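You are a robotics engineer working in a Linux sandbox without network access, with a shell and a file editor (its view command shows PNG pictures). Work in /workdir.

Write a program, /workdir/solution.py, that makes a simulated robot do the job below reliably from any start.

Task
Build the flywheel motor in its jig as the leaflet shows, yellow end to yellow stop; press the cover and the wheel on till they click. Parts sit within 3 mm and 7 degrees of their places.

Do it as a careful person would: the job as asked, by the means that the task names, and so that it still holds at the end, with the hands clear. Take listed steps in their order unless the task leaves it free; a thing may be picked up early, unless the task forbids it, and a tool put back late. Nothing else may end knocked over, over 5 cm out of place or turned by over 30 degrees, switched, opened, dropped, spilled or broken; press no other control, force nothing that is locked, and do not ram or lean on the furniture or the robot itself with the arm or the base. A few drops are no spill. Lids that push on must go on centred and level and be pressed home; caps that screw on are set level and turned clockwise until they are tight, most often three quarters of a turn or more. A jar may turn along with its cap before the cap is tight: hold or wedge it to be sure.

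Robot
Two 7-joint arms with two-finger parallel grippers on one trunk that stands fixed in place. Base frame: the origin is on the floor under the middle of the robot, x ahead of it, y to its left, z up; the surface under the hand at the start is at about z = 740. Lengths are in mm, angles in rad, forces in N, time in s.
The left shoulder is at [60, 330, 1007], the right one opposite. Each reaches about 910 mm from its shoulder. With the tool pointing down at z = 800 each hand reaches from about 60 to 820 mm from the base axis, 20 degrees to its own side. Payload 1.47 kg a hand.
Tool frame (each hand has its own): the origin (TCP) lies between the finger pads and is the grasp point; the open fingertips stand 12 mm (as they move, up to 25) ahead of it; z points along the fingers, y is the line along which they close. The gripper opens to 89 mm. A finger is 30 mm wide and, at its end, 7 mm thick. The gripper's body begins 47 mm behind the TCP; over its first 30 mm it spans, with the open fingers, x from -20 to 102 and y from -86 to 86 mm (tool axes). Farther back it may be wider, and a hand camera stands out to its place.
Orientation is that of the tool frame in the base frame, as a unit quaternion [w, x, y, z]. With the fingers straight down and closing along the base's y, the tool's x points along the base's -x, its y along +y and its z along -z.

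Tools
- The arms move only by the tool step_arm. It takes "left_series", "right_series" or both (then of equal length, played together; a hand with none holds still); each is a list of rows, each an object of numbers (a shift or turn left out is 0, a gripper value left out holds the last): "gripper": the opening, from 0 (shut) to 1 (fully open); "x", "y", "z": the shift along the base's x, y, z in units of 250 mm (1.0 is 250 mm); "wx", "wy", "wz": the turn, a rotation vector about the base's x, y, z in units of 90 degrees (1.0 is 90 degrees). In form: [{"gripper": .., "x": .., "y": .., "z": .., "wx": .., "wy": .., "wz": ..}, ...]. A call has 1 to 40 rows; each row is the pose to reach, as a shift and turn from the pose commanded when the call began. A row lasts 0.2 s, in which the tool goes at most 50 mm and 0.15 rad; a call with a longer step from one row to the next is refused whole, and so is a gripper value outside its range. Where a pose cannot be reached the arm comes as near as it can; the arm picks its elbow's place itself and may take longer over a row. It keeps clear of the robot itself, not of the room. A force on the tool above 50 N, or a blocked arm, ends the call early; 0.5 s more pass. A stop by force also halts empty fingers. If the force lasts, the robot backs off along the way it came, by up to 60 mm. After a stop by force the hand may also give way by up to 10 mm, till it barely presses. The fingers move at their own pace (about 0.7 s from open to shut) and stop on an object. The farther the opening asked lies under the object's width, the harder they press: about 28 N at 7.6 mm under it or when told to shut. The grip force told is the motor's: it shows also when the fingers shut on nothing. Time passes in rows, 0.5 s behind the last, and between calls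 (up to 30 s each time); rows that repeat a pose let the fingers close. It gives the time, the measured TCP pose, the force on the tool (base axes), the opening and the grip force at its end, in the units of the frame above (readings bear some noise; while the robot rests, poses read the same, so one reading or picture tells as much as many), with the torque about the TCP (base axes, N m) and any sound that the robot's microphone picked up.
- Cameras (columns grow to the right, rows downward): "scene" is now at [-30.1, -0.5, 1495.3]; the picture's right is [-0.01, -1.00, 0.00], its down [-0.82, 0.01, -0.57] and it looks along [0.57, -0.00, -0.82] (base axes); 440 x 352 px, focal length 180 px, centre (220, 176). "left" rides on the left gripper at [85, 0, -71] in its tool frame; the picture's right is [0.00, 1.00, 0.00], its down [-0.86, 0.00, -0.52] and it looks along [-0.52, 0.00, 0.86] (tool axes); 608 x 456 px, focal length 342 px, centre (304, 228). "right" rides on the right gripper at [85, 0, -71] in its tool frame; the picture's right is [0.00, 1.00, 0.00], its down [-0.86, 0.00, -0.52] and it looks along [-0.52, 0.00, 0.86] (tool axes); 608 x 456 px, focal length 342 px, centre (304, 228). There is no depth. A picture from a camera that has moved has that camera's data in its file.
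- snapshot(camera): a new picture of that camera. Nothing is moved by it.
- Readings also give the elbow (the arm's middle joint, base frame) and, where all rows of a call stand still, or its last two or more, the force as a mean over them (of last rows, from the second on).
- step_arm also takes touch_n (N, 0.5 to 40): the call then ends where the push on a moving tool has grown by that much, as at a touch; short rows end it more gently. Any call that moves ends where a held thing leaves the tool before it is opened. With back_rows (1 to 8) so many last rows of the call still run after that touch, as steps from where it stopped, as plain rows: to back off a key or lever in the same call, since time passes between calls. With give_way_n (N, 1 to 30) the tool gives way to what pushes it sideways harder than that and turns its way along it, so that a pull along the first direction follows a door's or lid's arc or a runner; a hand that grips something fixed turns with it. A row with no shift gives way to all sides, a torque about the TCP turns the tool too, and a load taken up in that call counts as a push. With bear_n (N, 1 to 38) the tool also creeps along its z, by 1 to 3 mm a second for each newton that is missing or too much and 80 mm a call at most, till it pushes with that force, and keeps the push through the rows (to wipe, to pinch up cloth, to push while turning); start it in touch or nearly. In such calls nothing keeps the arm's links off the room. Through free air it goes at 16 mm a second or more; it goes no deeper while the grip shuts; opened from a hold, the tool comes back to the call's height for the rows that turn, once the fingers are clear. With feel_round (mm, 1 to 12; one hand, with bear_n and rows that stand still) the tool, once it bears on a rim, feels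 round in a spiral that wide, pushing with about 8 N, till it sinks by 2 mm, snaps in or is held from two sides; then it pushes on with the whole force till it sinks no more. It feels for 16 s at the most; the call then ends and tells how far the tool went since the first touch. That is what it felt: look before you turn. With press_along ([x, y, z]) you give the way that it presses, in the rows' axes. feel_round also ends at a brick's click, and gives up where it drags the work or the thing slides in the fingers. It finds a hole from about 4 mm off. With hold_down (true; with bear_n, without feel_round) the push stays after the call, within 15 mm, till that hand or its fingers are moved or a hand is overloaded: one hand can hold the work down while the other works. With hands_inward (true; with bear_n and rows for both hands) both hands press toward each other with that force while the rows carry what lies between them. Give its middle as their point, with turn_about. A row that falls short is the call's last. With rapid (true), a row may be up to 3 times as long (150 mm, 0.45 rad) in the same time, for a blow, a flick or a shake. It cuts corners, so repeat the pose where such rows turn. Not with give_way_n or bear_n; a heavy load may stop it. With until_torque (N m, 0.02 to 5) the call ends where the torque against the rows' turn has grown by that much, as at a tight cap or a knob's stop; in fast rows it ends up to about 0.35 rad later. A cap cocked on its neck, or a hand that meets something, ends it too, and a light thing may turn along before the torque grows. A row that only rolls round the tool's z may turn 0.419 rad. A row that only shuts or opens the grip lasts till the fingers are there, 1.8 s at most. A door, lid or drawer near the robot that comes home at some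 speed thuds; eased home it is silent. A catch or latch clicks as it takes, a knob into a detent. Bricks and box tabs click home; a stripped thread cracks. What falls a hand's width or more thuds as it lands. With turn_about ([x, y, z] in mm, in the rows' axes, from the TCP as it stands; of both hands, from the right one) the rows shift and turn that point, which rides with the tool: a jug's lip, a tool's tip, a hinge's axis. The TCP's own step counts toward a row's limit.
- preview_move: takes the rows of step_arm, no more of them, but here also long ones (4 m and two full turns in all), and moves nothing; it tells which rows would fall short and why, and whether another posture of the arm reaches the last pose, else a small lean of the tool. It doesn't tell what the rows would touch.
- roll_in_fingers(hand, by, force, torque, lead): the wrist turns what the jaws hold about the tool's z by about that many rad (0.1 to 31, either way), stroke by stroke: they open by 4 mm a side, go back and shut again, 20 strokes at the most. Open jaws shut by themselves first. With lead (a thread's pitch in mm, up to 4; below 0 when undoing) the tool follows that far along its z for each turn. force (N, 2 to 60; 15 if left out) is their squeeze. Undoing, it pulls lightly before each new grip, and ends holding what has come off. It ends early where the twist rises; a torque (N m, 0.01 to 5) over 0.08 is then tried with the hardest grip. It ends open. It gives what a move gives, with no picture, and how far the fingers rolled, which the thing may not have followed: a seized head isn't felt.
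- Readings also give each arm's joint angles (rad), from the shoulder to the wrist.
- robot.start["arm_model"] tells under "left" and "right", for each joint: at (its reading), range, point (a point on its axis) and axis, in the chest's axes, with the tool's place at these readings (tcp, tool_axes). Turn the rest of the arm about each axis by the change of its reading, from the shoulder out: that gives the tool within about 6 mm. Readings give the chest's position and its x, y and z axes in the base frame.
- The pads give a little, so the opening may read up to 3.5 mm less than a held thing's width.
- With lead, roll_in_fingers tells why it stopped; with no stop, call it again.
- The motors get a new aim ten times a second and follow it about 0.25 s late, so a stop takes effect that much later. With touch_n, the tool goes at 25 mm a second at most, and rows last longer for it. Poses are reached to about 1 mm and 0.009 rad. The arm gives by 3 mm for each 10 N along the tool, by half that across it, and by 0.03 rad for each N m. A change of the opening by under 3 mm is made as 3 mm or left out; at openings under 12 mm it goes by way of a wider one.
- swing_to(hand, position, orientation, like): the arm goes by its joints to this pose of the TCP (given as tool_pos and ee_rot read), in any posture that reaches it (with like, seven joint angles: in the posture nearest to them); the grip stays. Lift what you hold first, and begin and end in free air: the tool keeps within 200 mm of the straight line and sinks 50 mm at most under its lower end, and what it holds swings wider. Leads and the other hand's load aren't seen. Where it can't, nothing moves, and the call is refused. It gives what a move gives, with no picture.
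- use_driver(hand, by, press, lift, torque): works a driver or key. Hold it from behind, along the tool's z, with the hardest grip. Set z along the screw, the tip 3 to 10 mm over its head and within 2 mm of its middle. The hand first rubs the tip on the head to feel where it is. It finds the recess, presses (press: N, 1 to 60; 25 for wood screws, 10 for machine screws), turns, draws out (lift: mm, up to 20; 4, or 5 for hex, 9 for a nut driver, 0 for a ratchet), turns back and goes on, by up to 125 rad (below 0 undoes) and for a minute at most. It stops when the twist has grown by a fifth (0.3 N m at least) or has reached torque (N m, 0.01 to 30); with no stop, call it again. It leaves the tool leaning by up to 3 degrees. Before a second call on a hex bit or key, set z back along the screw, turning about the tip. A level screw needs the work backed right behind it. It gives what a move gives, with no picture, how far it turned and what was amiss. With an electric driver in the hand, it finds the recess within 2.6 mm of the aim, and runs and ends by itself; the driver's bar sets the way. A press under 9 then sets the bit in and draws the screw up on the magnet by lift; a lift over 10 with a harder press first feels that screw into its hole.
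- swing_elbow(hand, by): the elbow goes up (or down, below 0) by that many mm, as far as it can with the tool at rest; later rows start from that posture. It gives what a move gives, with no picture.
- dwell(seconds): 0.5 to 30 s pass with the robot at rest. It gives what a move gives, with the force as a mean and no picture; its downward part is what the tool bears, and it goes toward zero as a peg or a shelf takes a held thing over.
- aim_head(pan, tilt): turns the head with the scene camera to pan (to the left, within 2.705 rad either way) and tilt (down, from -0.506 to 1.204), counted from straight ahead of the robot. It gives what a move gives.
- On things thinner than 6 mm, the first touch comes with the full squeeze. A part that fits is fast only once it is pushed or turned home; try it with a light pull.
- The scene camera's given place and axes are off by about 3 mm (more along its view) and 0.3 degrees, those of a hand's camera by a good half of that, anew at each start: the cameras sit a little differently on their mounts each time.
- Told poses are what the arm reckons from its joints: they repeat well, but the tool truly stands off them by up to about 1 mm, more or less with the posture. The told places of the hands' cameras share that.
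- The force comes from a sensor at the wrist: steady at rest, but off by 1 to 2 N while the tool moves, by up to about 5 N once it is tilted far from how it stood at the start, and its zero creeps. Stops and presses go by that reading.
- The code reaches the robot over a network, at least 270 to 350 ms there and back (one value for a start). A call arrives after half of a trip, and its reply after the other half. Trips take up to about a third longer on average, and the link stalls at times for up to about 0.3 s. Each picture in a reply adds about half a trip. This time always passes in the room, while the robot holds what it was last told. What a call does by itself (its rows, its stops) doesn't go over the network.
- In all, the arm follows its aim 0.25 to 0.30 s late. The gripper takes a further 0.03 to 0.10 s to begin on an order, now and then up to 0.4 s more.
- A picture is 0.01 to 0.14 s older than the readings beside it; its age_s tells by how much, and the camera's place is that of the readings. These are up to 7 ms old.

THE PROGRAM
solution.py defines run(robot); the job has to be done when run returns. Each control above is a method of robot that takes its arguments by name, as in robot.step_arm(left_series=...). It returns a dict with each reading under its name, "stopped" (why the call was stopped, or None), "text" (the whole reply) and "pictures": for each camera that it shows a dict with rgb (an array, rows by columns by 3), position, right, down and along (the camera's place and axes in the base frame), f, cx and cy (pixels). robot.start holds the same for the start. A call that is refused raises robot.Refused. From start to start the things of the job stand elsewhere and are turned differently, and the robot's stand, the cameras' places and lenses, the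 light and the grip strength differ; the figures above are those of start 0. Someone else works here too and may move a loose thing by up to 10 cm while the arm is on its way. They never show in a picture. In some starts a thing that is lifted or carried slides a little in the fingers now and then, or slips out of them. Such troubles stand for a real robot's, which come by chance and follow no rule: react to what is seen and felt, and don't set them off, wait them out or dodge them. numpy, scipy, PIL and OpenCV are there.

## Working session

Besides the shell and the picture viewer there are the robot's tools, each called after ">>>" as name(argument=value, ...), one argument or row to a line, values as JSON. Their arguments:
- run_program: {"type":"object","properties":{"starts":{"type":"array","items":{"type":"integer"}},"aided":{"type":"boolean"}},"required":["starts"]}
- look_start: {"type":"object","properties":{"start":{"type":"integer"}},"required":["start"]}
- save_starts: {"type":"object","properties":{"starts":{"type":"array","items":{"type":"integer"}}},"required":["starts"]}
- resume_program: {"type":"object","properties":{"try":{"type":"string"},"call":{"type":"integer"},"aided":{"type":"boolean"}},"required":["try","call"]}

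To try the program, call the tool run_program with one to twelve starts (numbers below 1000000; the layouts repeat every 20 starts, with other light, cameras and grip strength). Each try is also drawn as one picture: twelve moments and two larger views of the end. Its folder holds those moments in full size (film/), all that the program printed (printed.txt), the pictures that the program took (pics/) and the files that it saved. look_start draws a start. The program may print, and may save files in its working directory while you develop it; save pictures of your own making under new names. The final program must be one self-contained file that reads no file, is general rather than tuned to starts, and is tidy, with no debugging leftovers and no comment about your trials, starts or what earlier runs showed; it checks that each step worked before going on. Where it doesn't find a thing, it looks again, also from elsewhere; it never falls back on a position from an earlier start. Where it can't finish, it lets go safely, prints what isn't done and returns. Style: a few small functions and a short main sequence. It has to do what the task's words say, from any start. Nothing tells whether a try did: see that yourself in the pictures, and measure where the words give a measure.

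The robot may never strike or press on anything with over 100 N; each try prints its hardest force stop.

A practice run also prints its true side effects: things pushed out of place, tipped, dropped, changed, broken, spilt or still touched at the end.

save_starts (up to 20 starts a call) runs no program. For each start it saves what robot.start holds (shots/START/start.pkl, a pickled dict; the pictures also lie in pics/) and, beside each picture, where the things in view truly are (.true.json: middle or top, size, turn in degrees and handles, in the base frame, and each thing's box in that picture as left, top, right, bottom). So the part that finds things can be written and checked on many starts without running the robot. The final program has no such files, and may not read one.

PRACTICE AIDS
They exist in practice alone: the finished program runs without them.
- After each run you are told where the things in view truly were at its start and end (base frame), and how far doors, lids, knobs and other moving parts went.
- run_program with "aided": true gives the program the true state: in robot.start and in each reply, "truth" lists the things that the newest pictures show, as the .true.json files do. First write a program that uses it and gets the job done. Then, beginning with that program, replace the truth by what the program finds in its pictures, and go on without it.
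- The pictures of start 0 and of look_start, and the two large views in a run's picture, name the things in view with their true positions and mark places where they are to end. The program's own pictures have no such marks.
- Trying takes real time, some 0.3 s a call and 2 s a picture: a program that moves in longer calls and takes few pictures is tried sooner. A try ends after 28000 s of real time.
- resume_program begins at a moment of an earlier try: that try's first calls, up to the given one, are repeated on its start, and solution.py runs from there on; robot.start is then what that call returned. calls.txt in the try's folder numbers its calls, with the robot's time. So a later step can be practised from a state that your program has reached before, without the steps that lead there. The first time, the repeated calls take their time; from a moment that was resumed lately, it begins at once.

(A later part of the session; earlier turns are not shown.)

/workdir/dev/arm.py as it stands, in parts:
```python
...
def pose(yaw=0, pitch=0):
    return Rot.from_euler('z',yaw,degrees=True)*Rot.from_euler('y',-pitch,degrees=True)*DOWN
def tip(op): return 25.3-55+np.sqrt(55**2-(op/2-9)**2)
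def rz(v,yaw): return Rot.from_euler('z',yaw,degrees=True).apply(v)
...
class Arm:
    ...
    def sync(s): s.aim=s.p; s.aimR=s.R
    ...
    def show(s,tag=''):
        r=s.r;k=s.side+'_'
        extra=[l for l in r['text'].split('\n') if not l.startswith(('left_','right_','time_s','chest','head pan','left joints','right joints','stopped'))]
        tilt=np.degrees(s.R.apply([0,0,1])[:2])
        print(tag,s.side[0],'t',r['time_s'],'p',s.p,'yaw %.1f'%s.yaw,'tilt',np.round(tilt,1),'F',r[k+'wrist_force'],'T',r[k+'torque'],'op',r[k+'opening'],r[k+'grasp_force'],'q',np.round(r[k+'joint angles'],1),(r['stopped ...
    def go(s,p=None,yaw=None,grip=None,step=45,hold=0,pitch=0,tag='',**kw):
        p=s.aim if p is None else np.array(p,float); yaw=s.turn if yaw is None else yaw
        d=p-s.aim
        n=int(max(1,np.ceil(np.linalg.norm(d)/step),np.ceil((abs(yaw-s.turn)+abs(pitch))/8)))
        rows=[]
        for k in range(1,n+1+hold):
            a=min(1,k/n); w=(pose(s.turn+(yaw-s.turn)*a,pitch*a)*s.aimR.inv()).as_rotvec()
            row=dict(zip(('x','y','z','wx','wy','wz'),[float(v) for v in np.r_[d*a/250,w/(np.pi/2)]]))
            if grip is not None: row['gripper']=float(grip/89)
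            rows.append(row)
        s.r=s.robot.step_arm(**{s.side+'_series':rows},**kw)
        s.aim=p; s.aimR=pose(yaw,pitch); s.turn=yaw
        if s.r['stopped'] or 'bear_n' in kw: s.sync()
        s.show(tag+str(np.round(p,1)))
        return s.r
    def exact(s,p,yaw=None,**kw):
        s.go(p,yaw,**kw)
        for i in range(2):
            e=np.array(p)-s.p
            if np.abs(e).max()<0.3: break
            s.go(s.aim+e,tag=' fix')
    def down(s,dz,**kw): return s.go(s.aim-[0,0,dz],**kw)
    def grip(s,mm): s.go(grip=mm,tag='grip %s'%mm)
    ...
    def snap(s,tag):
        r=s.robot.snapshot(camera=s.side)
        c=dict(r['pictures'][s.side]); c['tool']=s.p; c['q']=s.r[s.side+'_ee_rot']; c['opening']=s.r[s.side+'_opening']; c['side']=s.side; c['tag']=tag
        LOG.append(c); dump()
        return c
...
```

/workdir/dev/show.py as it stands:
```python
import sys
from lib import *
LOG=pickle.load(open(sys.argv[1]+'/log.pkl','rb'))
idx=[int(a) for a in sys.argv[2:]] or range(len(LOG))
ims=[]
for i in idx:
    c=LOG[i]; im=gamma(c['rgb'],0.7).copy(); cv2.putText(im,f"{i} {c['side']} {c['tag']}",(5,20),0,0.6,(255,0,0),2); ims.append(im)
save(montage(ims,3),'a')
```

View /workdir/view/a.png

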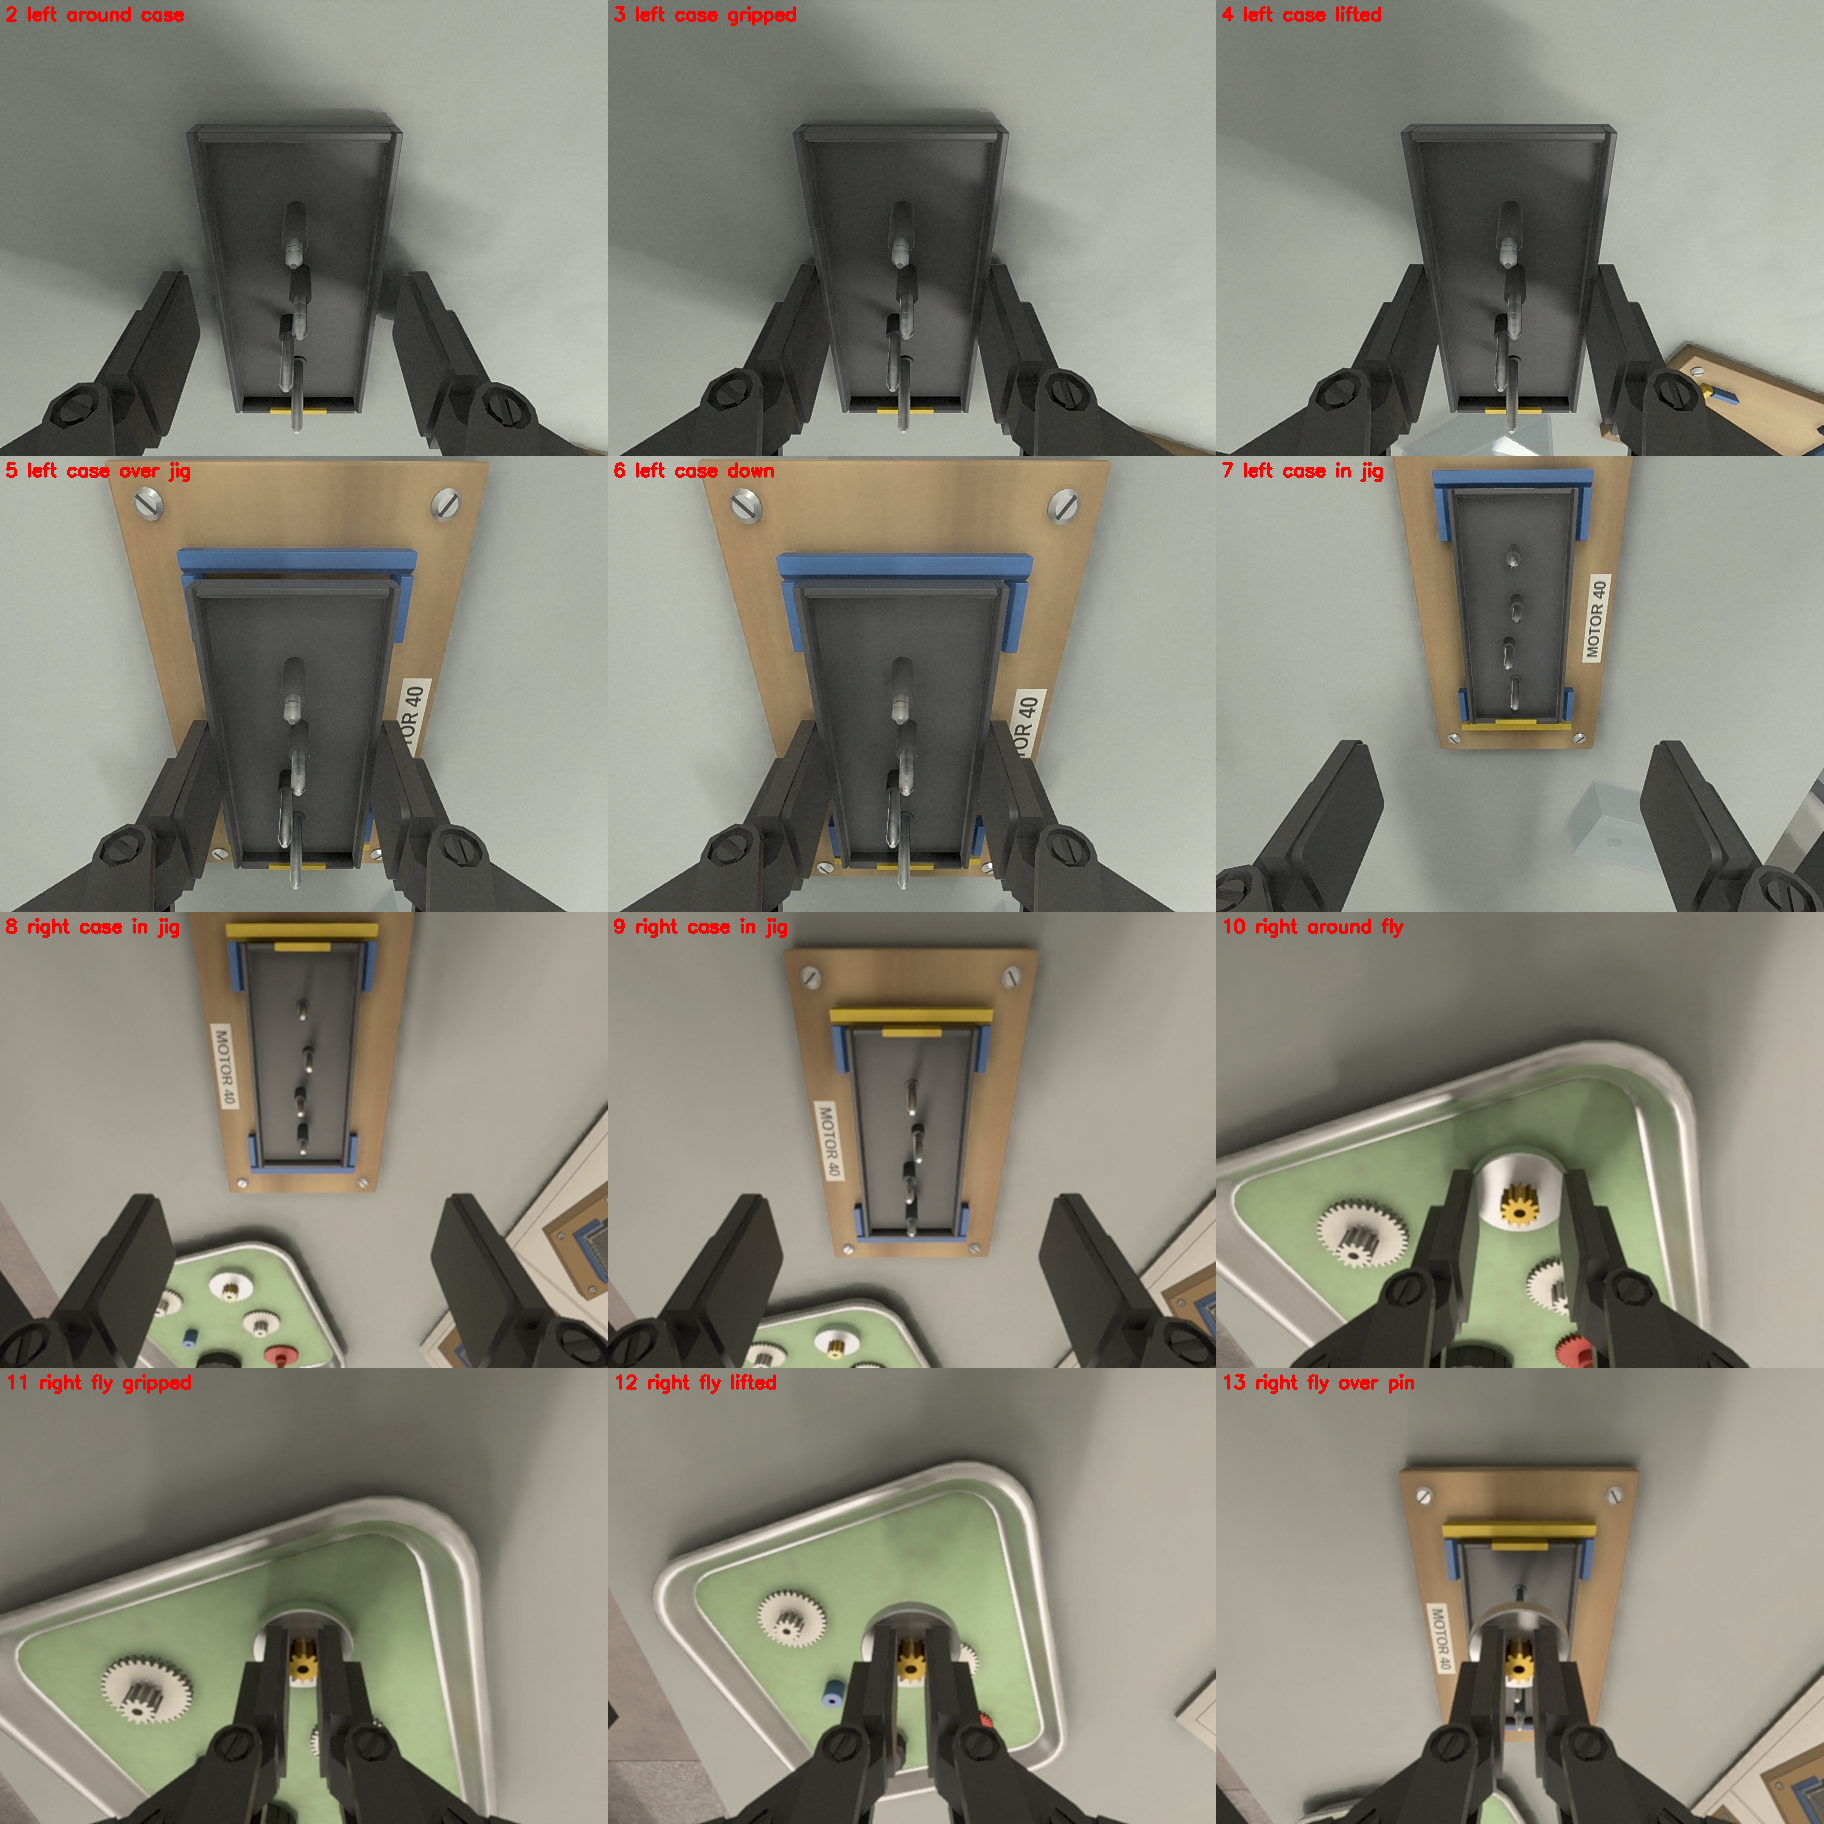

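```bash
cd /workdir; python3 - <<'EOF'
s=open('dev/arm.py').read()
s=s.replace("""        if s.r['stopped'] or 'bear_n' in kw: s.sync()
""","""        if "row's line" in (s.r['stopped'] or ''):
            u=d/np.linalg.norm(d); s.aim=p+u*((s.p-p)@u)
        elif s.r['stopped'] or 'bear_n' in kw: s.sync()
""")
s=s.replace("""        s.go(p,yaw,**kw)
        for i in range(2):
            e=np.array(p)-s.p
            if np.abs(e).max()<0.3: break
            s.go(s.aim+e,tag=' fix')""","""        s.go(np.array(p)+[0,0,8],yaw,**kw)
        s.go(p,step=4,tag=' fin')""")
s=s.replace("(s.r['stopped'] or '')[:200]","(s.r['stopped'] or '')[:260]").replace("(r['stopped'] or '')[:200]","(r['stopped'] or '').replace('the force on the tool changed by as much as was asked','touch')[:260]")
open('dev/arm.py','w').write(s)
EOF
cat dev/arm.py > solution.py; cat >> solution.py <<'EOF'
PINS=[(-33.8,0),(-11.2,3.1),(11.3,-1.2),(33.9,0)]
def pin(i): return np.array([500.2,-89.8,0])+rz([*PINS[i],0],-90.1)
def put(R,i,z0,dz):
    R.go(pin(i)+[0,0,R.aim[2]])
    R.exact(pin(i)+[0,0,z0])
    R.snap('over pin %d'%i)
    R.down(dz,step=1.5,touch_n=4)
    R.snap('down %d'%i)
    R.down(3,step=1,touch_n=8)
    R.grip(R.r['right_opening']+7)
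    R.snap('released %d'%i)
    R.go(R.aim+[0,0,50],step=15)
    R.snap('above %d'%i)
def get(R,x,y,h,w,name):
    R.go([x,y,840],-90,grip=30)
    R.exact([x,y,744+h+tip(w)],step=20)
    R.grip(0)
    R.snap(name+' gripped')
    R.go(R.aim+[0,0,56],step=20)
def run(robot):
    R=Arm(robot,'right',-90); R.aimR=pose(-90); R.turn=-90; R.aim=np.array([499.9,-56.4,825.6])
    put(R,0,775.8+37+3,36)
    get(R,461.15,-335.2,5.5,12,'g1')
    put(R,1,744+5.5+25.2+37+3,30)
    get(R,376.4,-302.8,5.5,12,'g2')
    put(R,2,744+5.5+25.2+37+3,25)
    get(R,477.2,-392.9,11,7,'drive')
    put(R,3,744+11+25.2+37+3,20)
    get(R,393,-355,4,13,'collar')
    put(R,0,744+4+25.2+37+3,20)
    R.go([500,-90,850],grip=89); R.snap('all')
EOF
```

```text
(no output)
```

>>> resume_program(
  try="runs/007_start2",
  call=43,
  aided=true,
)

```text
start 2: the program ran to its end; ended at 184 s after 81 calls; force stops 0; side effects: none; picture: runs/008_start2/film.png
truly, at the start (base frame, mm): motor case middle [579.0, 129.0, 755.0], turned 26.0 degrees; flywheel middle [440.0, -279.0, 751.0], turned -71.0 degrees; double gear middle [461.0, -335.0, 750.0], turned -31.0 degrees; double gear middle [376.0, -303.0, 750.0], turned 9.0 degrees; drive gear middle [477.0, -393.0, 757.0], turned 49.0 degrees; collar middle [393.0, -355.0, 750.0], turned -71.0 degrees; motor cover middle [400.0, 77.0, 756.0], turned -21.0 degrees; road wheel middle [413.0, -411.0, 751.0], turned -71.0 degrees; gear tray middle [428.0, -346.0, 748.0], turned -71.0 degrees; leaflet middle [761.0, -206.0, 873.0], turned -104.0 degrees
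truly, at the end (base frame, mm): motor case middle [500.0, -90.0, 765.0], turned -90.0 degrees; flywheel middle [501.0, -56.0, 761.0], turned -71.0 degrees; double gear middle [504.0, -79.0, 767.0], turned -31.0 degrees; double gear middle [499.0, -101.0, 772.0], turned 9.0 degrees; drive gear middle [501.0, -124.0, 784.0], turned 49.0 degrees; collar middle [501.0, -56.0, 775.0], turned -70.0 degrees; motor cover middle [400.0, 77.0, 756.0], turned -21.0 degrees; leaflet middle [761.0, -206.0, 873.0], turned -104.0 degrees; gear tray middle [428.0, -346.0, 748.0], turned -71.0 degrees
T [0.01, 0.04, -0.01] op 15.0 0.1 q [ 1.3  0.3 -0.9  2.1  0.3  0.9 -1.4]  []
[ 393. -355.  840.] r t 159.4 p [ 392.7 -354.6  839.7] yaw -90.0 tilt [ 0.1 -0.1] F [0.3, -0.1, 0.2] T [0.02, 0.05, 0.01] op 29.6 0.1 q [ 1.  -0.5 -1.1  2.7 -0.6  0.8 -1.2]  []
[ 393.  -355.   781.2] r t 161.0 p [ 392.7 -354.9  781.3] yaw -90.0 tilt [-0.1 -0.1] F [0.2, -0.2, 0.6] T [0.04, 0.01, 0.0] op 29.6 0.0 q [ 1.3 -0.2 -1.4  2.7 -0.5  0.5 -1.3]  []
 fin[ 393.  -355.   773.2] r t 162.2 p [ 393.1 -355.1  772.9] yaw -90.0 tilt [-0.1 -0.1] F [0.3, -0.5, 0.3] T [0.08, 0.06, 0.0] op 29.6 0.1 q [ 1.4 -0.2 -1.5  2.7 -0.4  0.5 -1.4]  []
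grip 0[ 393.  -355.   773.2] r t 163.7 p [ 393.3 -355.   773. ] yaw -90.0 tilt [ 0.  -0.2] F [0.4, -0.4, 0.2] T [0.06, 0.07, 0.0] op 12.2 28.3 q [ 1.4 -0.2 -1.5  2.7 -0.4  0.5 -1.4]  []
[ 393.  -355.   829.2] r t 165.7 p [ 393.6 -354.6  829.2] yaw -90.0 tilt [ 0.1 -0.2] F [0.5, 0.0, 0.0] T [-0.02, 0.07, 0.01] op 12.2 28.1 q [ 1.  -0.4 -1.1  2.7 -0.6  0.7 -1.2]  []
[500.3 -56.  829.2] r t 168.2 p [501.2 -55.9 828.7] yaw -90.1 tilt [-0.1 -0.1] F [0.7, -0.1, 0.4] T [0.01, 0.09, 0.01] op 11.9 28.0 q [ 1.3  0.5 -0.8  2.   0.5  0.9 -1.3]  []
[500.3 -56.  821.2] r t 169.3 p [500.3 -55.9 820.7] yaw -89.8 tilt [ 0.  -0.2] F [0.2, -0.1, 0.5] T [0.0, 0.05, 0.01] op 11.9 27.5 q [ 1.3  0.5 -0.8  2.   0.5  0.8 -1.4]  []
 fin[500.3 -56.  813.2] r t 170.7 p [500.5 -55.5 812.9] yaw -90.0 tilt [ 0.  -0.2] F [0.4, -0.5, 0.3] T [0.07, 0.07, 0.0] op 11.9 28.1 q [ 1.3  0.5 -0.8  2.   0.5  0.8 -1.4]  []
[500.3 -56.  793.2] r t 174.8 p [500.5 -55.6 797.8] yaw -90.0 tilt [ 0.  -0.2] F [0.4, -0.4, 0.4] T [0.03, 0.07, 0.01] op 11.9 28.5 q [ 1.3  0.6 -0.8  2.   0.5  0.8 -1.4] stopped in row 13 (right hand): touch; the commanded pose now lies on the row's line, as far along as the tool got []
[500.3 -56.  794.8] r t 176.9 p [500.7 -55.6 797.7] yaw -90.0 tilt [-0.1 -0.1] F [-2.4, -1.5, 6.7] T [0.0, 0.13, 0.01] op 11.9 28.0 q [ 1.3  0.6 -0.8  2.   0.5  0.8 -1.4]  []
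grip 18.9[500.3 -56.  794.8] r t 178.6 p [500.6 -55.7 797.8] yaw -90.0 tilt [ 0.  -0.2] F [0.3, -0.3, 0.1] T [0.03, 0.05, 0.0] op 18.4 0.1 q [ 1.3  0.6 -0.8  2.   0.5  0.8 -1.4]  []
[500.3 -56.  844.8] r t 180.9 p [499.8 -55.8 844.8] yaw -90.0 tilt [ 0.  -0.2] F [0.3, -0.2, 0.0] T [0.05, 0.06, 0.0] op 18.4 0.1 q [ 1.3  0.5 -0.8  2.   0.4  0.9 -1.3]  []
[500. -90. 850.] r t 183.2 p [500.  -90.  849.8] yaw -89.8 tilt [ 0.  -0.2] F [0.2, -0.1, 0.1] T [0.01, 0.04, 0.01] op 88.7 0.0 q [ 1.3  0.4 -0.9  2.1  0.4  0.9 -1.4]  []
```

```bash
cd /workdir; sed -E 's/ q \[[^]]*\]//; s/; the commanded pose now lies on the row.s line, as far along as the tool got//' runs/008_start2/printed.txt | cut -c1-250; cd dev; python3 show.py ../runs/008_start2 0 1 3 5 6 8 10 11 13 14 15 16
```

```text
[500.3 -56.  825.6] r t 65.7 p [499.7 -56.6 825.4] yaw -90.2 tilt [-0.  -0.2] F [0.2, -0.3, -0.5] T [0.05, 0.04, 0.0] op 10.5 28.5  []
[500.3 -56.  823.8] r t 66.8 p [499.6 -56.  823.5] yaw -90.2 tilt [-0.  -0.2] F [0.1, 0.3, -0.8] T [-0.03, 0.01, 0.0] op 10.5 27.8  []
 fin[500.3 -56.  815.8] r t 68.1 p [500.  -56.  815.6] yaw -90.0 tilt [ 0.1 -0.1] F [0.1, -0.2, -0.2] T [0.02, 0.01, 0.0] op 10.5 28.3  []
[500.3 -56.  779.8] r t 74.0 p [500.3 -56.5 785.4] yaw -90.0 tilt [ 0.  -0.2] F [-0.1, -1.3, 0.1] T [-0.02, 0.01, 0.0] op 10.5 28.0 stopped in row 22 (right hand): touch []
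[500.3 -56.  782.4] r t 76.1 p [500.4 -56.5 785.4] yaw -90.2 tilt [-0.  -0.2] F [-3.0, -2.2, 6.7] T [-0.04, 0.09, -0.01] op 10.5 28.1  []
grip 17.5[500.3 -56.  782.4] r t 78.2 p [500.3 -56.5 785.4] yaw -90.2 tilt [-0.  -0.2] F [0.1, 0.1, 0.4] T [0.0, 0.02, 0.0] op 17.7 0.1  []
[500.3 -56.  832.4] r t 80.5 p [499.5 -55.8 832.4] yaw -90.2 tilt [ 0.1 -0.1] F [0.1, -0.4, 0.1] T [0.06, 0.02, 0.0] op 17.7 0.1  []
[ 461.2 -335.2  840. ] r t 83.3 p [ 460.7 -335.1  839.8] yaw -90.0 tilt [0.1 0.1] F [0.6, -0.2, -0.2] T [0.03, 0.11, -0.01] op 29.6 0.1  []
[ 461.2 -335.2  782.7] r t 84.8 p [ 460.5 -335.7  782.7] yaw -90.2 tilt [-0.1 -0.1] F [-0.2, 0.2, 0.3] T [-0.04, -0.03, -0.01] op 29.6 0.1  []
 fin[ 461.2 -335.2  774.7] r t 86.1 p [ 461.  -335.4  774.6] yaw -90.2 tilt [-0.1 -0.1] F [0.1, -0.3, 0.0] T [0.05, 0.03, 0.0] op 29.6 0.1  []
grip 0[ 461.2 -335.2  774.7] r t 87.7 p [ 460.9 -335.3  774.8] yaw -90.2 tilt [ 0.1 -0.1] F [0.2, -0.2, 0.3] T [0.04, 0.01, 0.0] op 10.9 27.5  []
[ 461.2 -335.2  830.7] r t 89.9 p [ 460.9 -335.3  830.5] yaw -90.2 tilt [-0.  -0.2] F [0.3, -0.2, 0.0] T [0.03, 0.04, -0.01] op 10.9 28.2  []
[503.3 -78.6 830.7] r t 92.0 p [503.8 -78.2 830.8] yaw -90.2 tilt [ 0.1 -0.1] F [0.4, -0.4, 0.0] T [0.05, 0.04, -0.01] op 10.9 27.2  []
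[503.3 -78.6 822.7] r t 93.2 p [503.1 -79.1 822.6] yaw -90.2 tilt [ 0.1 -0.1] F [0.0, -0.2, 0.0] T [0.03, 0.01, -0.01] op 10.9 28.2  []
 fin[503.3 -78.6 814.7] r t 94.5 p [502.7 -79.  814.4] yaw -90.2 tilt [-0.  -0.2] F [0.3, 0.0, 0.1] T [0.0, 0.05, 0.0] op 10.9 28.2  []
[503.3 -78.6 784.7] r t 99.5 p [503.5 -78.8 791.7] yaw -90.2 tilt [-0.  -0.2] F [0.4, -0.4, 0.2] T [0.07, 0.05, 0.0] op 10.9 27.5 stopped in row 18 (right hand): touch []
[503.3 -78.6 788.7] r t 101.6 p [503.8 -78.8 791.6] yaw -90.2 tilt [ 0.2 -0. ] F [-2.3, -1.9, 6.7] T [0.05, 0.13, -0.01] op 10.9 27.9  []
grip 17.9[503.3 -78.6 788.7] r t 103.4 p [503.6 -78.8 791.6] yaw -90.2 tilt [-0.  -0.2] F [0.5, -0.5, 0.2] T [0.07, 0.08, -0.01] op 17.7 0.1  []
[503.3 -78.6 838.7] r t 105.8 p [502.8 -78.1 838.2] yaw -90.0 tilt [ 0.1 -0.1] F [0.1, 0.0, -0.2] T [0.01, 0.03, -0.01] op 17.7 0.2  []
[ 376.4 -302.8  840. ] r t 109.2 p [ 376.7 -302.7  839.7] yaw -90.0 tilt [ 0.  -0.2] F [0.2, -0.2, 0.0] T [0.03, 0.04, -0.01] op 29.6 0.0  []
[ 376.4 -302.8  782.7] r t 111.5 p [ 375.9 -302.8  782.5] yaw -90.2 tilt [-0.  -0.2] F [0.4, 0.0, 0.0] T [0.01, 0.06, 0.0] op 29.6 0.0  []
 fin[ 376.4 -302.8  774.7] r t 112.9 p [ 376.2 -302.8  774.3] yaw -90.2 tilt [-0.  -0.2] F [0.6, -0.3, 0.3] T [0.04, 0.09, 0.01] op 29.6 0.1  []
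grip 0[ 376.4 -302.8  774.7] r t 114.4 p [ 376.3 -302.8  774.3] yaw -90.0 tilt [ 0.  -0.2] F [0.3, -0.4, 0.2] T [0.05, 0.06, 0.0] op 10.9 27.7  []
[ 376.4 -302.8  830.7] r t 116.6 p [ 376.7 -301.9  830.9] yaw -90.2 tilt [ 0.1 -0.1] F [-0.2, -0.2, -0.2] T [0.04, -0.02, -0.01] op 10.9 27.5  []
[ 499.  -101.1  830.7] r t 119.5 p [ 499.3 -101.7  830.7] yaw -90.2 tilt [-0.  -0.2] F [0.2, -0.3, -0.2] T [0.04, 0.03, 0.0] op 10.9 28.1  []
[ 499.  -101.1  822.7] r t 121.4 p [ 499.5 -101.4  822.8] yaw -90.2 tilt [-0.  -0.2] F [0.1, -0.4, -0.2] T [0.06, 0.03, 0.0] op 10.9 27.7  []
 fin[ 499.  -101.1  814.7] r t 122.7 p [ 499.5 -100.7  814.3] yaw -90.0 tilt [ 0.  -0.2] F [0.4, -0.4, 0.2] T [0.07, 0.06, 0.01] op 10.9 28.1  []
[ 499.  -101.1  789.7] r t 127.2 p [ 499.3 -101.5  796.6] yaw -90.0 tilt [ 0.  -0.2] F [0.2, -1.3, 0.5] T [0.03, 0.07, 0.0] op 10.9 28.2 stopped in row 15 (right hand): touch []
[ 499.  -101.1  793.6] r t 129.5 p [ 499.3 -101.5  796.6] yaw -90.0 tilt [ 0.  -0.2] F [0.0, -0.6, 0.7] T [0.01, 0.07, 0.0] op 10.9 27.3 stopped in row 3 (right hand): touch []
grip 17.9[ 499.  -101.1  796.6] r t 130.8 p [ 499.6 -100.4  796.3] yaw -90.0 tilt [ 0.  -0.2] F [0.3, -0.2, 0.2] T [0.02, 0.05, 0.0] op 18.0 0.1  []
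[ 499.  -101.1  846.6] r t 133.1 p [ 498.6 -100.7  846.1] yaw -90.0 tilt [ 0.1 -0.1] F [0.2, -0.5, -0.2] T [0.08, 0.04, 0.01] op 18.0 0.1  []
[ 477.2 -392.9  840. ] r t 135.9 p [ 476.8 -392.9  840. ] yaw -90.0 tilt [0. 0.] F [0.5, -0.3, 0.2] T [0.04, 0.09, 0.0] op 29.9 0.0  []
[ 477.2 -392.9  788. ] r t 137.4 p [ 476.9 -392.8  787.1] yaw -90.0 tilt [-0.1 -0.1] F [0.5, -0.6, 0.0] T [0.1, 0.07, 0.01] op 29.9 0.1  []
 fin[ 477.2 -392.9  780. ] r t 138.8 p [ 477.3 -393.2  779.9] yaw -90.0 tilt [ 0.  -0.2] F [0.6, -0.5, 0.2] T [0.08, 0.09, 0.0] op 29.9 0.0  []
grip 0[ 477.2 -392.9  780. ] r t 140.1 p [ 477.4 -393.   780.1] yaw -90.0 tilt [ 0.  -0.2] F [0.4, -0.4, 0.7] T [0.09, 0.05, 0.0] op 8.2 28.0  []
[ 477.2 -392.9  836. ] r t 142.2 p [ 477.5 -392.4  836. ] yaw -90.0 tilt [ 0.  -0.2] F [0.2, -0.2, -0.2] T [0.04, 0.04, 0.0] op 8.2 27.8  []
[ 500.1 -123.7  836. ] r t 144.5 p [ 500.8 -123.1  835.5] yaw -90.0 tilt [0.2 0. ] F [0.6, -1.0, 0.2] T [0.15, 0.07, 0.0] op 8.2 28.5  []
[ 500.1 -123.7  828.2] r t 145.6 p [ 500.9 -123.6  827.7] yaw -89.9 tilt [-0.   0.2] F [0.1, -0.1, 0.1] T [0.03, 0.01, 0.0] op 8.2 27.8  []
 fin[ 500.1 -123.7  820.2] r t 146.9 p [ 500.2 -124.   819.8] yaw -90.0 tilt [0.  0.2] F [0.4, -0.4, -0.1] T [0.05, 0.06, 0.01] op 8.2 27.8  []
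[ 500.1 -123.7  800.2] r t 150.6 p [ 500.6 -124.   806.8] yaw -89.9 tilt [ 0.  -0.2] F [0.7, -1.3, 0.4] T [-0.03, 0.1, 0.01] op 8.2 27.8 stopped in row 11 (right hand): touch []
[ 500.1 -123.7  803.8] r t 153.0 p [ 500.7 -124.   806.8] yaw -90.0 tilt [ 0.  -0.2] F [0.1, -0.7, 1.1] T [0.0, 0.1, 0.01] op 8.2 27.6 stopped in row 3 (right hand): touch []
grip 15.2[ 500.1 -123.7  806.8] r t 154.3 p [ 500.6 -123.2  806.9] yaw -90.0 tilt [ 0.  -0.2] F [0.3, -0.1, 0.1] T [0.01, 0.05, 0.0] op 15.0 0.1  []
[ 500.1 -123.7  856.8] r t 156.6 p [ 500.4 -123.4  857. ] yaw -90.0 tilt [ 0.  -0.2] F [0.2, 0.0, 0.2] T [0.01, 0.04, -0.01] op 15.0 0.1  []
[ 393. -355.  840.] r t 159.4 p [ 392.7 -354.6  839.7] yaw -90.0 tilt [ 0.1 -0.1] F [0.3, -0.1, 0.2] T [0.02, 0.05, 0.01] op 29.6 0.1  []
[ 393.  -355.   781.2] r t 161.0 p [ 392.7 -354.9  781.3] yaw -90.0 tilt [-0.1 -0.1] F [0.2, -0.2, 0.6] T [0.04, 0.01, 0.0] op 29.6 0.0  []
 fin[ 393.  -355.   773.2] r t 162.2 p [ 393.1 -355.1  772.9] yaw -90.0 tilt [-0.1 -0.1] F [0.3, -0.5, 0.3] T [0.08, 0.06, 0.0] op 29.6 0.1  []
grip 0[ 393.  -355.   773.2] r t 163.7 p [ 393.3 -355.   773. ] yaw -90.0 tilt [ 0.  -0.2] F [0.4, -0.4, 0.2] T [0.06, 0.07, 0.0] op 12.2 28.3  []
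[ 393.  -355.   829.2] r t 165.7 p [ 393.6 -354.6  829.2] yaw -90.0 tilt [ 0.1 -0.2] F [0.5, 0.0, 0.0] T [-0.02, 0.07, 0.01] op 12.2 28.1  []
[500.3 -56.  829.2] r t 168.2 p [501.2 -55.9 828.7] yaw -90.1 tilt [-0.1 -0.1] F [0.7, -0.1, 0.4] T [0.01, 0.09, 0.01] op 11.9 28.0  []
[500.3 -56.  821.2] r t 169.3 p [500.3 -55.9 820.7] yaw -89.8 tilt [ 0.  -0.2] F [0.2, -0.1, 0.5] T [0.0, 0.05, 0.01] op 11.9 27.5  []
 fin[500.3 -56.  813.2] r t 170.7 p [500.5 -55.5 812.9] yaw -90.0 tilt [ 0.  -0.2] F [0.4, -0.5, 0.3] T [0.07, 0.07, 0.0] op 11.9 28.1  []
[500.3 -56.  793.2] r t 174.8 p [500.5 -55.6 797.8] yaw -90.0 tilt [ 0.  -0.2] F [0.4, -0.4, 0.4] T [0.03, 0.07, 0.01] op 11.9 28.5 stopped in row 13 (right hand): touch []
[500.3 -56.  794.8] r t 176.9 p [500.7 -55.6 797.7] yaw -90.0 tilt [-0.1 -0.1] F [-2.4, -1.5, 6.7] T [0.0, 0.13, 0.01] op 11.9 28.0  []
grip 18.9[500.3 -56.  794.8] r t 178.6 p [500.6 -55.7 797.8] yaw -90.0 tilt [ 0.  -0.2] F [0.3, -0.3, 0.1] T [0.03, 0.05, 0.0] op 18.4 0.1  []
[500.3 -56.  844.8] r t 180.9 p [499.8 -55.8 844.8] yaw -90.0 tilt [ 0.  -0.2] F [0.3, -0.2, 0.0] T [0.05, 0.06, 0.0] op 18.4 0.1  []
[500. -90. 850.] r t 183.2 p [500.  -90.  849.8] yaw -89.8 tilt [ 0.  -0.2] F [0.2, -0.1, 0.1] T [0.01, 0.04, 0.01] op 88.7 0.0  []
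```

View /workdir/view/a.png

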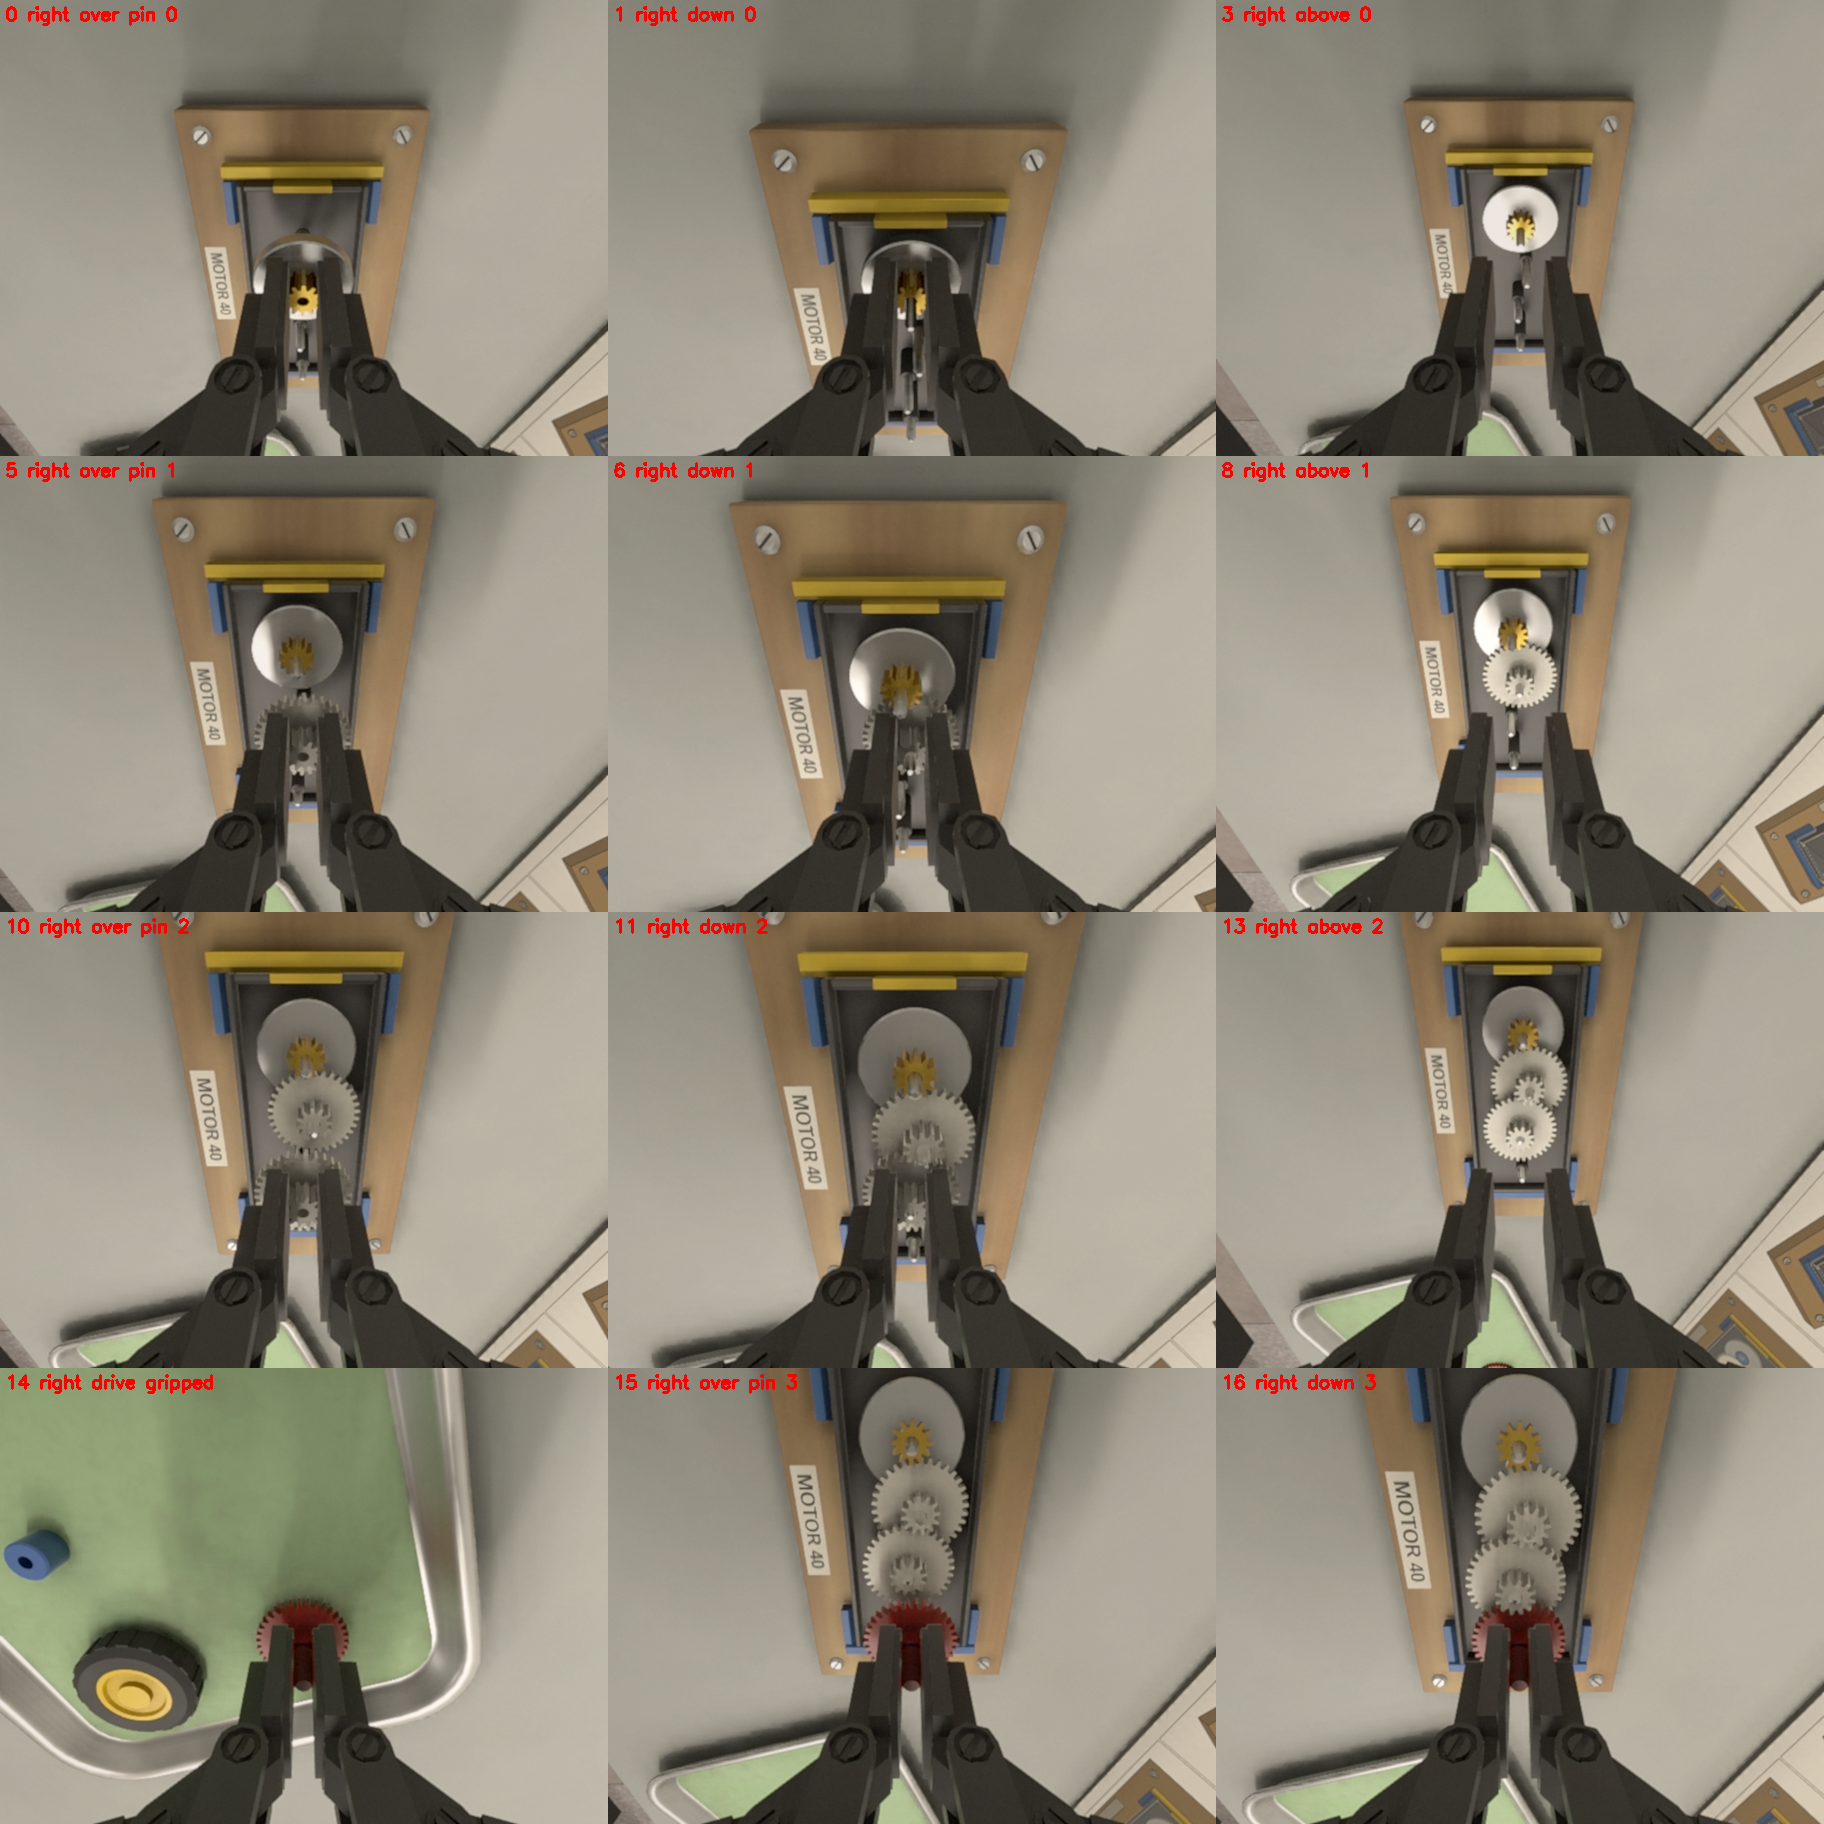

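```bash
cd /workdir; cat dev/arm.py > solution.py; cat >> solution.py <<'EOF'
PINS=[(-33.8,0),(-11.2,3.1),(11.3,-1.2),(33.9,0)]
def pin(i): return np.array([500.2,-89.8,0])+rz([*PINS[i],0],-90.1)
def run(robot):
    R=Arm(robot,'right',-90); L=Arm(robot,'left',90)
    R.snap('open'); L.snap('open')
    R.go([420,-330,900])
    L.go([400,77.2,860],158.75)
    L.snap('cover')
    L.go(grip=66)
    z=740+12+tip(47)
    L.exact([400,77.2,z],step=20)
    L.snap('around cover')
    L.grip(0)
    L.snap('cover gripped')
    L.go(L.aim+[0,0,70],step=20)
    L.snap('cover lifted')
    L.go([500.2,-89.8,z+70],89.9,step=35)
    L.snap('cover over')
    L.exact([500.2,-89.8,z+40])
    L.snap('cover lower')
    L.down(30,step=1.5,touch_n=4)
    L.snap('cover touch')
    for f in (8,14,20,26,32):
        L.down(12,step=1,touch_n=f)
        if 'click' in L.r['text']: break
    L.snap('cover pressed')
    print(L.r.keys())
    L.grip(60)
    L.go(L.aim+[0,0,60],step=20)
    L.go(grip=89)
    L.snap('cover on')
    L.go([450,200,900])
    R.go([500,-110,860],-90)
    R.snap('cover on')
    R.go([413,-411,850],-90,grip=64)
    R.snap('wheel')
    z=744+2+tip(47)
    R.exact([413,-411,z],step=20)
    R.snap('around wheel')
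    R.grip(0)
    R.snap('wheel gripped')
    R.go(R.aim+[0,0,65],step=20)
    R.go(pin(3)+[0,0,z+65])
    R.exact(pin(3)+[0,0,z+56])
    R.snap('wheel over')
    R.down(20,step=1.5,touch_n=4)
    R.snap('wheel touch')
    for f in (8,14,20,26,32):
        R.down(14,step=1,touch_n=f)
        if 'click' in R.r['text']: break
    R.snap('wheel pressed')
    R.grip(60)
    R.go(R.aim+[0,0,60],step=20)
    R.go(grip=89)
    R.snap('done')
    R.go([500,-150,850],-45)
    R.snap('done')
    R.go([450,-250,950],-45)
EOF
```

```text
(no output)
```

>>> resume_program(
  try="runs/008_start2",
  call=124,
  aided=true,
)

```text
start 2: the program ran to its end; ended at 287 s after 60 calls; force stops 0; side effects: none; picture: runs/009_start2/film.png
truly, at the start (base frame, mm): motor case middle [579.0, 129.0, 755.0], turned 26.0 degrees; flywheel middle [440.0, -279.0, 751.0], turned -71.0 degrees; double gear middle [461.0, -335.0, 750.0], turned -31.0 degrees; double gear middle [376.0, -303.0, 750.0], turned 9.0 degrees; drive gear middle [477.0, -393.0, 757.0], turned 49.0 degrees; collar middle [393.0, -355.0, 750.0], turned -71.0 degrees; motor cover middle [400.0, 77.0, 756.0], turned -21.0 degrees; road wheel middle [413.0, -411.0, 751.0], turned -71.0 degrees; gear tray middle [428.0, -346.0, 748.0], turned -71.0 degrees; leaflet middle [761.0, -206.0, 873.0], turned -104.0 degrees
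truly, at the end (base frame, mm): motor case middle [500.0, -90.0, 765.0], turned -90.0 degrees; flywheel middle [501.0, -56.0, 761.0], turned -71.0 degrees; double gear middle [504.0, -79.0, 767.0], turned -31.0 degrees; double gear middle [499.0, -101.0, 772.0], turned 9.0 degrees; drive gear middle [501.0, -125.0, 784.0], turned 47.0 degrees; collar middle [501.0, -56.0, 775.0], turned -70.0 degrees; motor cover middle [500.0, -90.0, 769.0], turned -90.0 degrees; road wheel middle [501.0, -125.0, 794.0], turned -74.0 degrees; gear tray middle [428.0, -346.0, 748.0], turned -71.0 degrees; leaflet middle [761.0, -206.0, 873.0], turned -104.0 degrees
 yaw -90.2 tilt [0.  0.2] F [0.6, -0.7, 0.7] T [0.03, 0.05, 0.01] op 46.2 27.8 q [ 1.3  0.5 -0.9  2.1  0.5  0.8 -1.5] stopped in row 11 (right hand): touch; the commanded pose now lies on the row's line, as far along as the tool got []
[ 500.1 -123.7  798.4] r t 262.6 p [ 500.5 -123.7  812.4] yaw -90.2 tilt [0.  0.2] F [-0.1, -0.8, 1.4] T [0.03, 0.05, 0.0] op 46.2 28.2 q [ 1.3  0.5 -0.9  2.1  0.5  0.8 -1.5] stopped in row 6 (right hand): touch; the commanded pose now lies on the row's line, as far along as the tool got []
[ 500.1 -123.7  798.4] r t 265.2 p [ 500.6 -123.4  812.3] yaw -90.2 tilt [-0.1  0.1] F [-0.5, -0.8, 2.4] T [0.01, 0.08, 0.0] op 46.2 27.7 q [ 1.3  0.5 -0.9  2.1  0.5  0.8 -1.5] stopped in row 9 (right hand): touch; the commanded pose now lies on the row's line, as far along as the tool got []
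[ 500.1 -123.7  798.3] r t 268.4 p [ 500.8 -123.4  810.7] yaw -90.2 tilt [-0.1  0.1] F [-0.3, -0.6, 1.3] T [0.03, 0.05, 0.0] op 46.2 27.6 q [ 1.3  0.5 -0.9  2.1  0.5  0.8 -1.5] stopped in row 12 (right hand): touch; the commanded pose now lies on the row's line, as far along as the tool got ['heard: snap']
[ 500.1 -123.7  796.7] r t 272.0 p [ 500.5 -123.2  809.4] yaw -89.8 tilt [-0.1  0.4] F [-1.0, -1.1, 2.2] T [0.04, 0.02, 0.01] op 46.2 27.2 q [ 1.3  0.5 -0.9  2.1  0.5  0.8 -1.5] stopped in row 14 (right hand): touch; the commanded pose now lies on the row's line, as far along as the tool got []
[ 500.1 -123.7  795.4] r t 275.7 p [ 501.2 -122.9  807.9] yaw -89.8 tilt [-0.4  0.4] F [-9.8, -3.1, 28.8] T [0.0, 0.5, 0.06] op 45.9 26.9 q [ 1.3  0.5 -0.9  2.1  0.5  0.8 -1.5]  []
grip 60[ 500.1 -123.7  795.4] r t 278.4 p [ 500.9 -123.   808.3] yaw -90.0 tilt [-0.6  0.4] F [0.1, -0.1, -0.1] T [0.03, 0.01, 0.01] op 59.8 0.0 q [ 1.3  0.5 -0.9  2.1  0.5  0.8 -1.5]  []
[ 500.1 -123.7  855.4] r t 279.9 p [ 499.7 -123.8  855.1] yaw -90.0 tilt [0.1 0.2] F [0.5, -0.1, 0.3] T [0.02, 0.09, 0.0] op 59.8 0.1 q [ 1.4  0.3 -1.   2.1  0.4  0.8 -1.4]  []
[ 500.1 -123.7  855.4] r t 281.4 p [ 499.8 -123.8  854.8] yaw -90.2 tilt [0.  0.3] F [0.2, -0.2, 0.1] T [0.04, 0.04, 0.01] op 88.7 0.0 q [ 1.4  0.3 -1.   2.1  0.4  0.8 -1.4]  []
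[ 500. -150.  850.] r t 284.1 p [ 500.2 -149.3  849.6] yaw -45.0 tilt [-0.1  0.3] F [0.2, -0.5, 0.1] T [0.08, 0.05, 0.0] op 88.7 0.0 q [ 1.2  0.3 -0.8  2.2  0.3  0.8 -2.2]  []
[ 450. -250.  950.] r t 286.3 p [ 449.9 -249.6  949.5] yaw -45.2 tilt [0.  0.4] F [0.1, 0.4, 0.3] T [-0.04, 0.05, 0.0] op 88.7 0.1 q [ 1.2 -0.4 -0.9  2.3 -0.3  1.1 -1.9]  []
```

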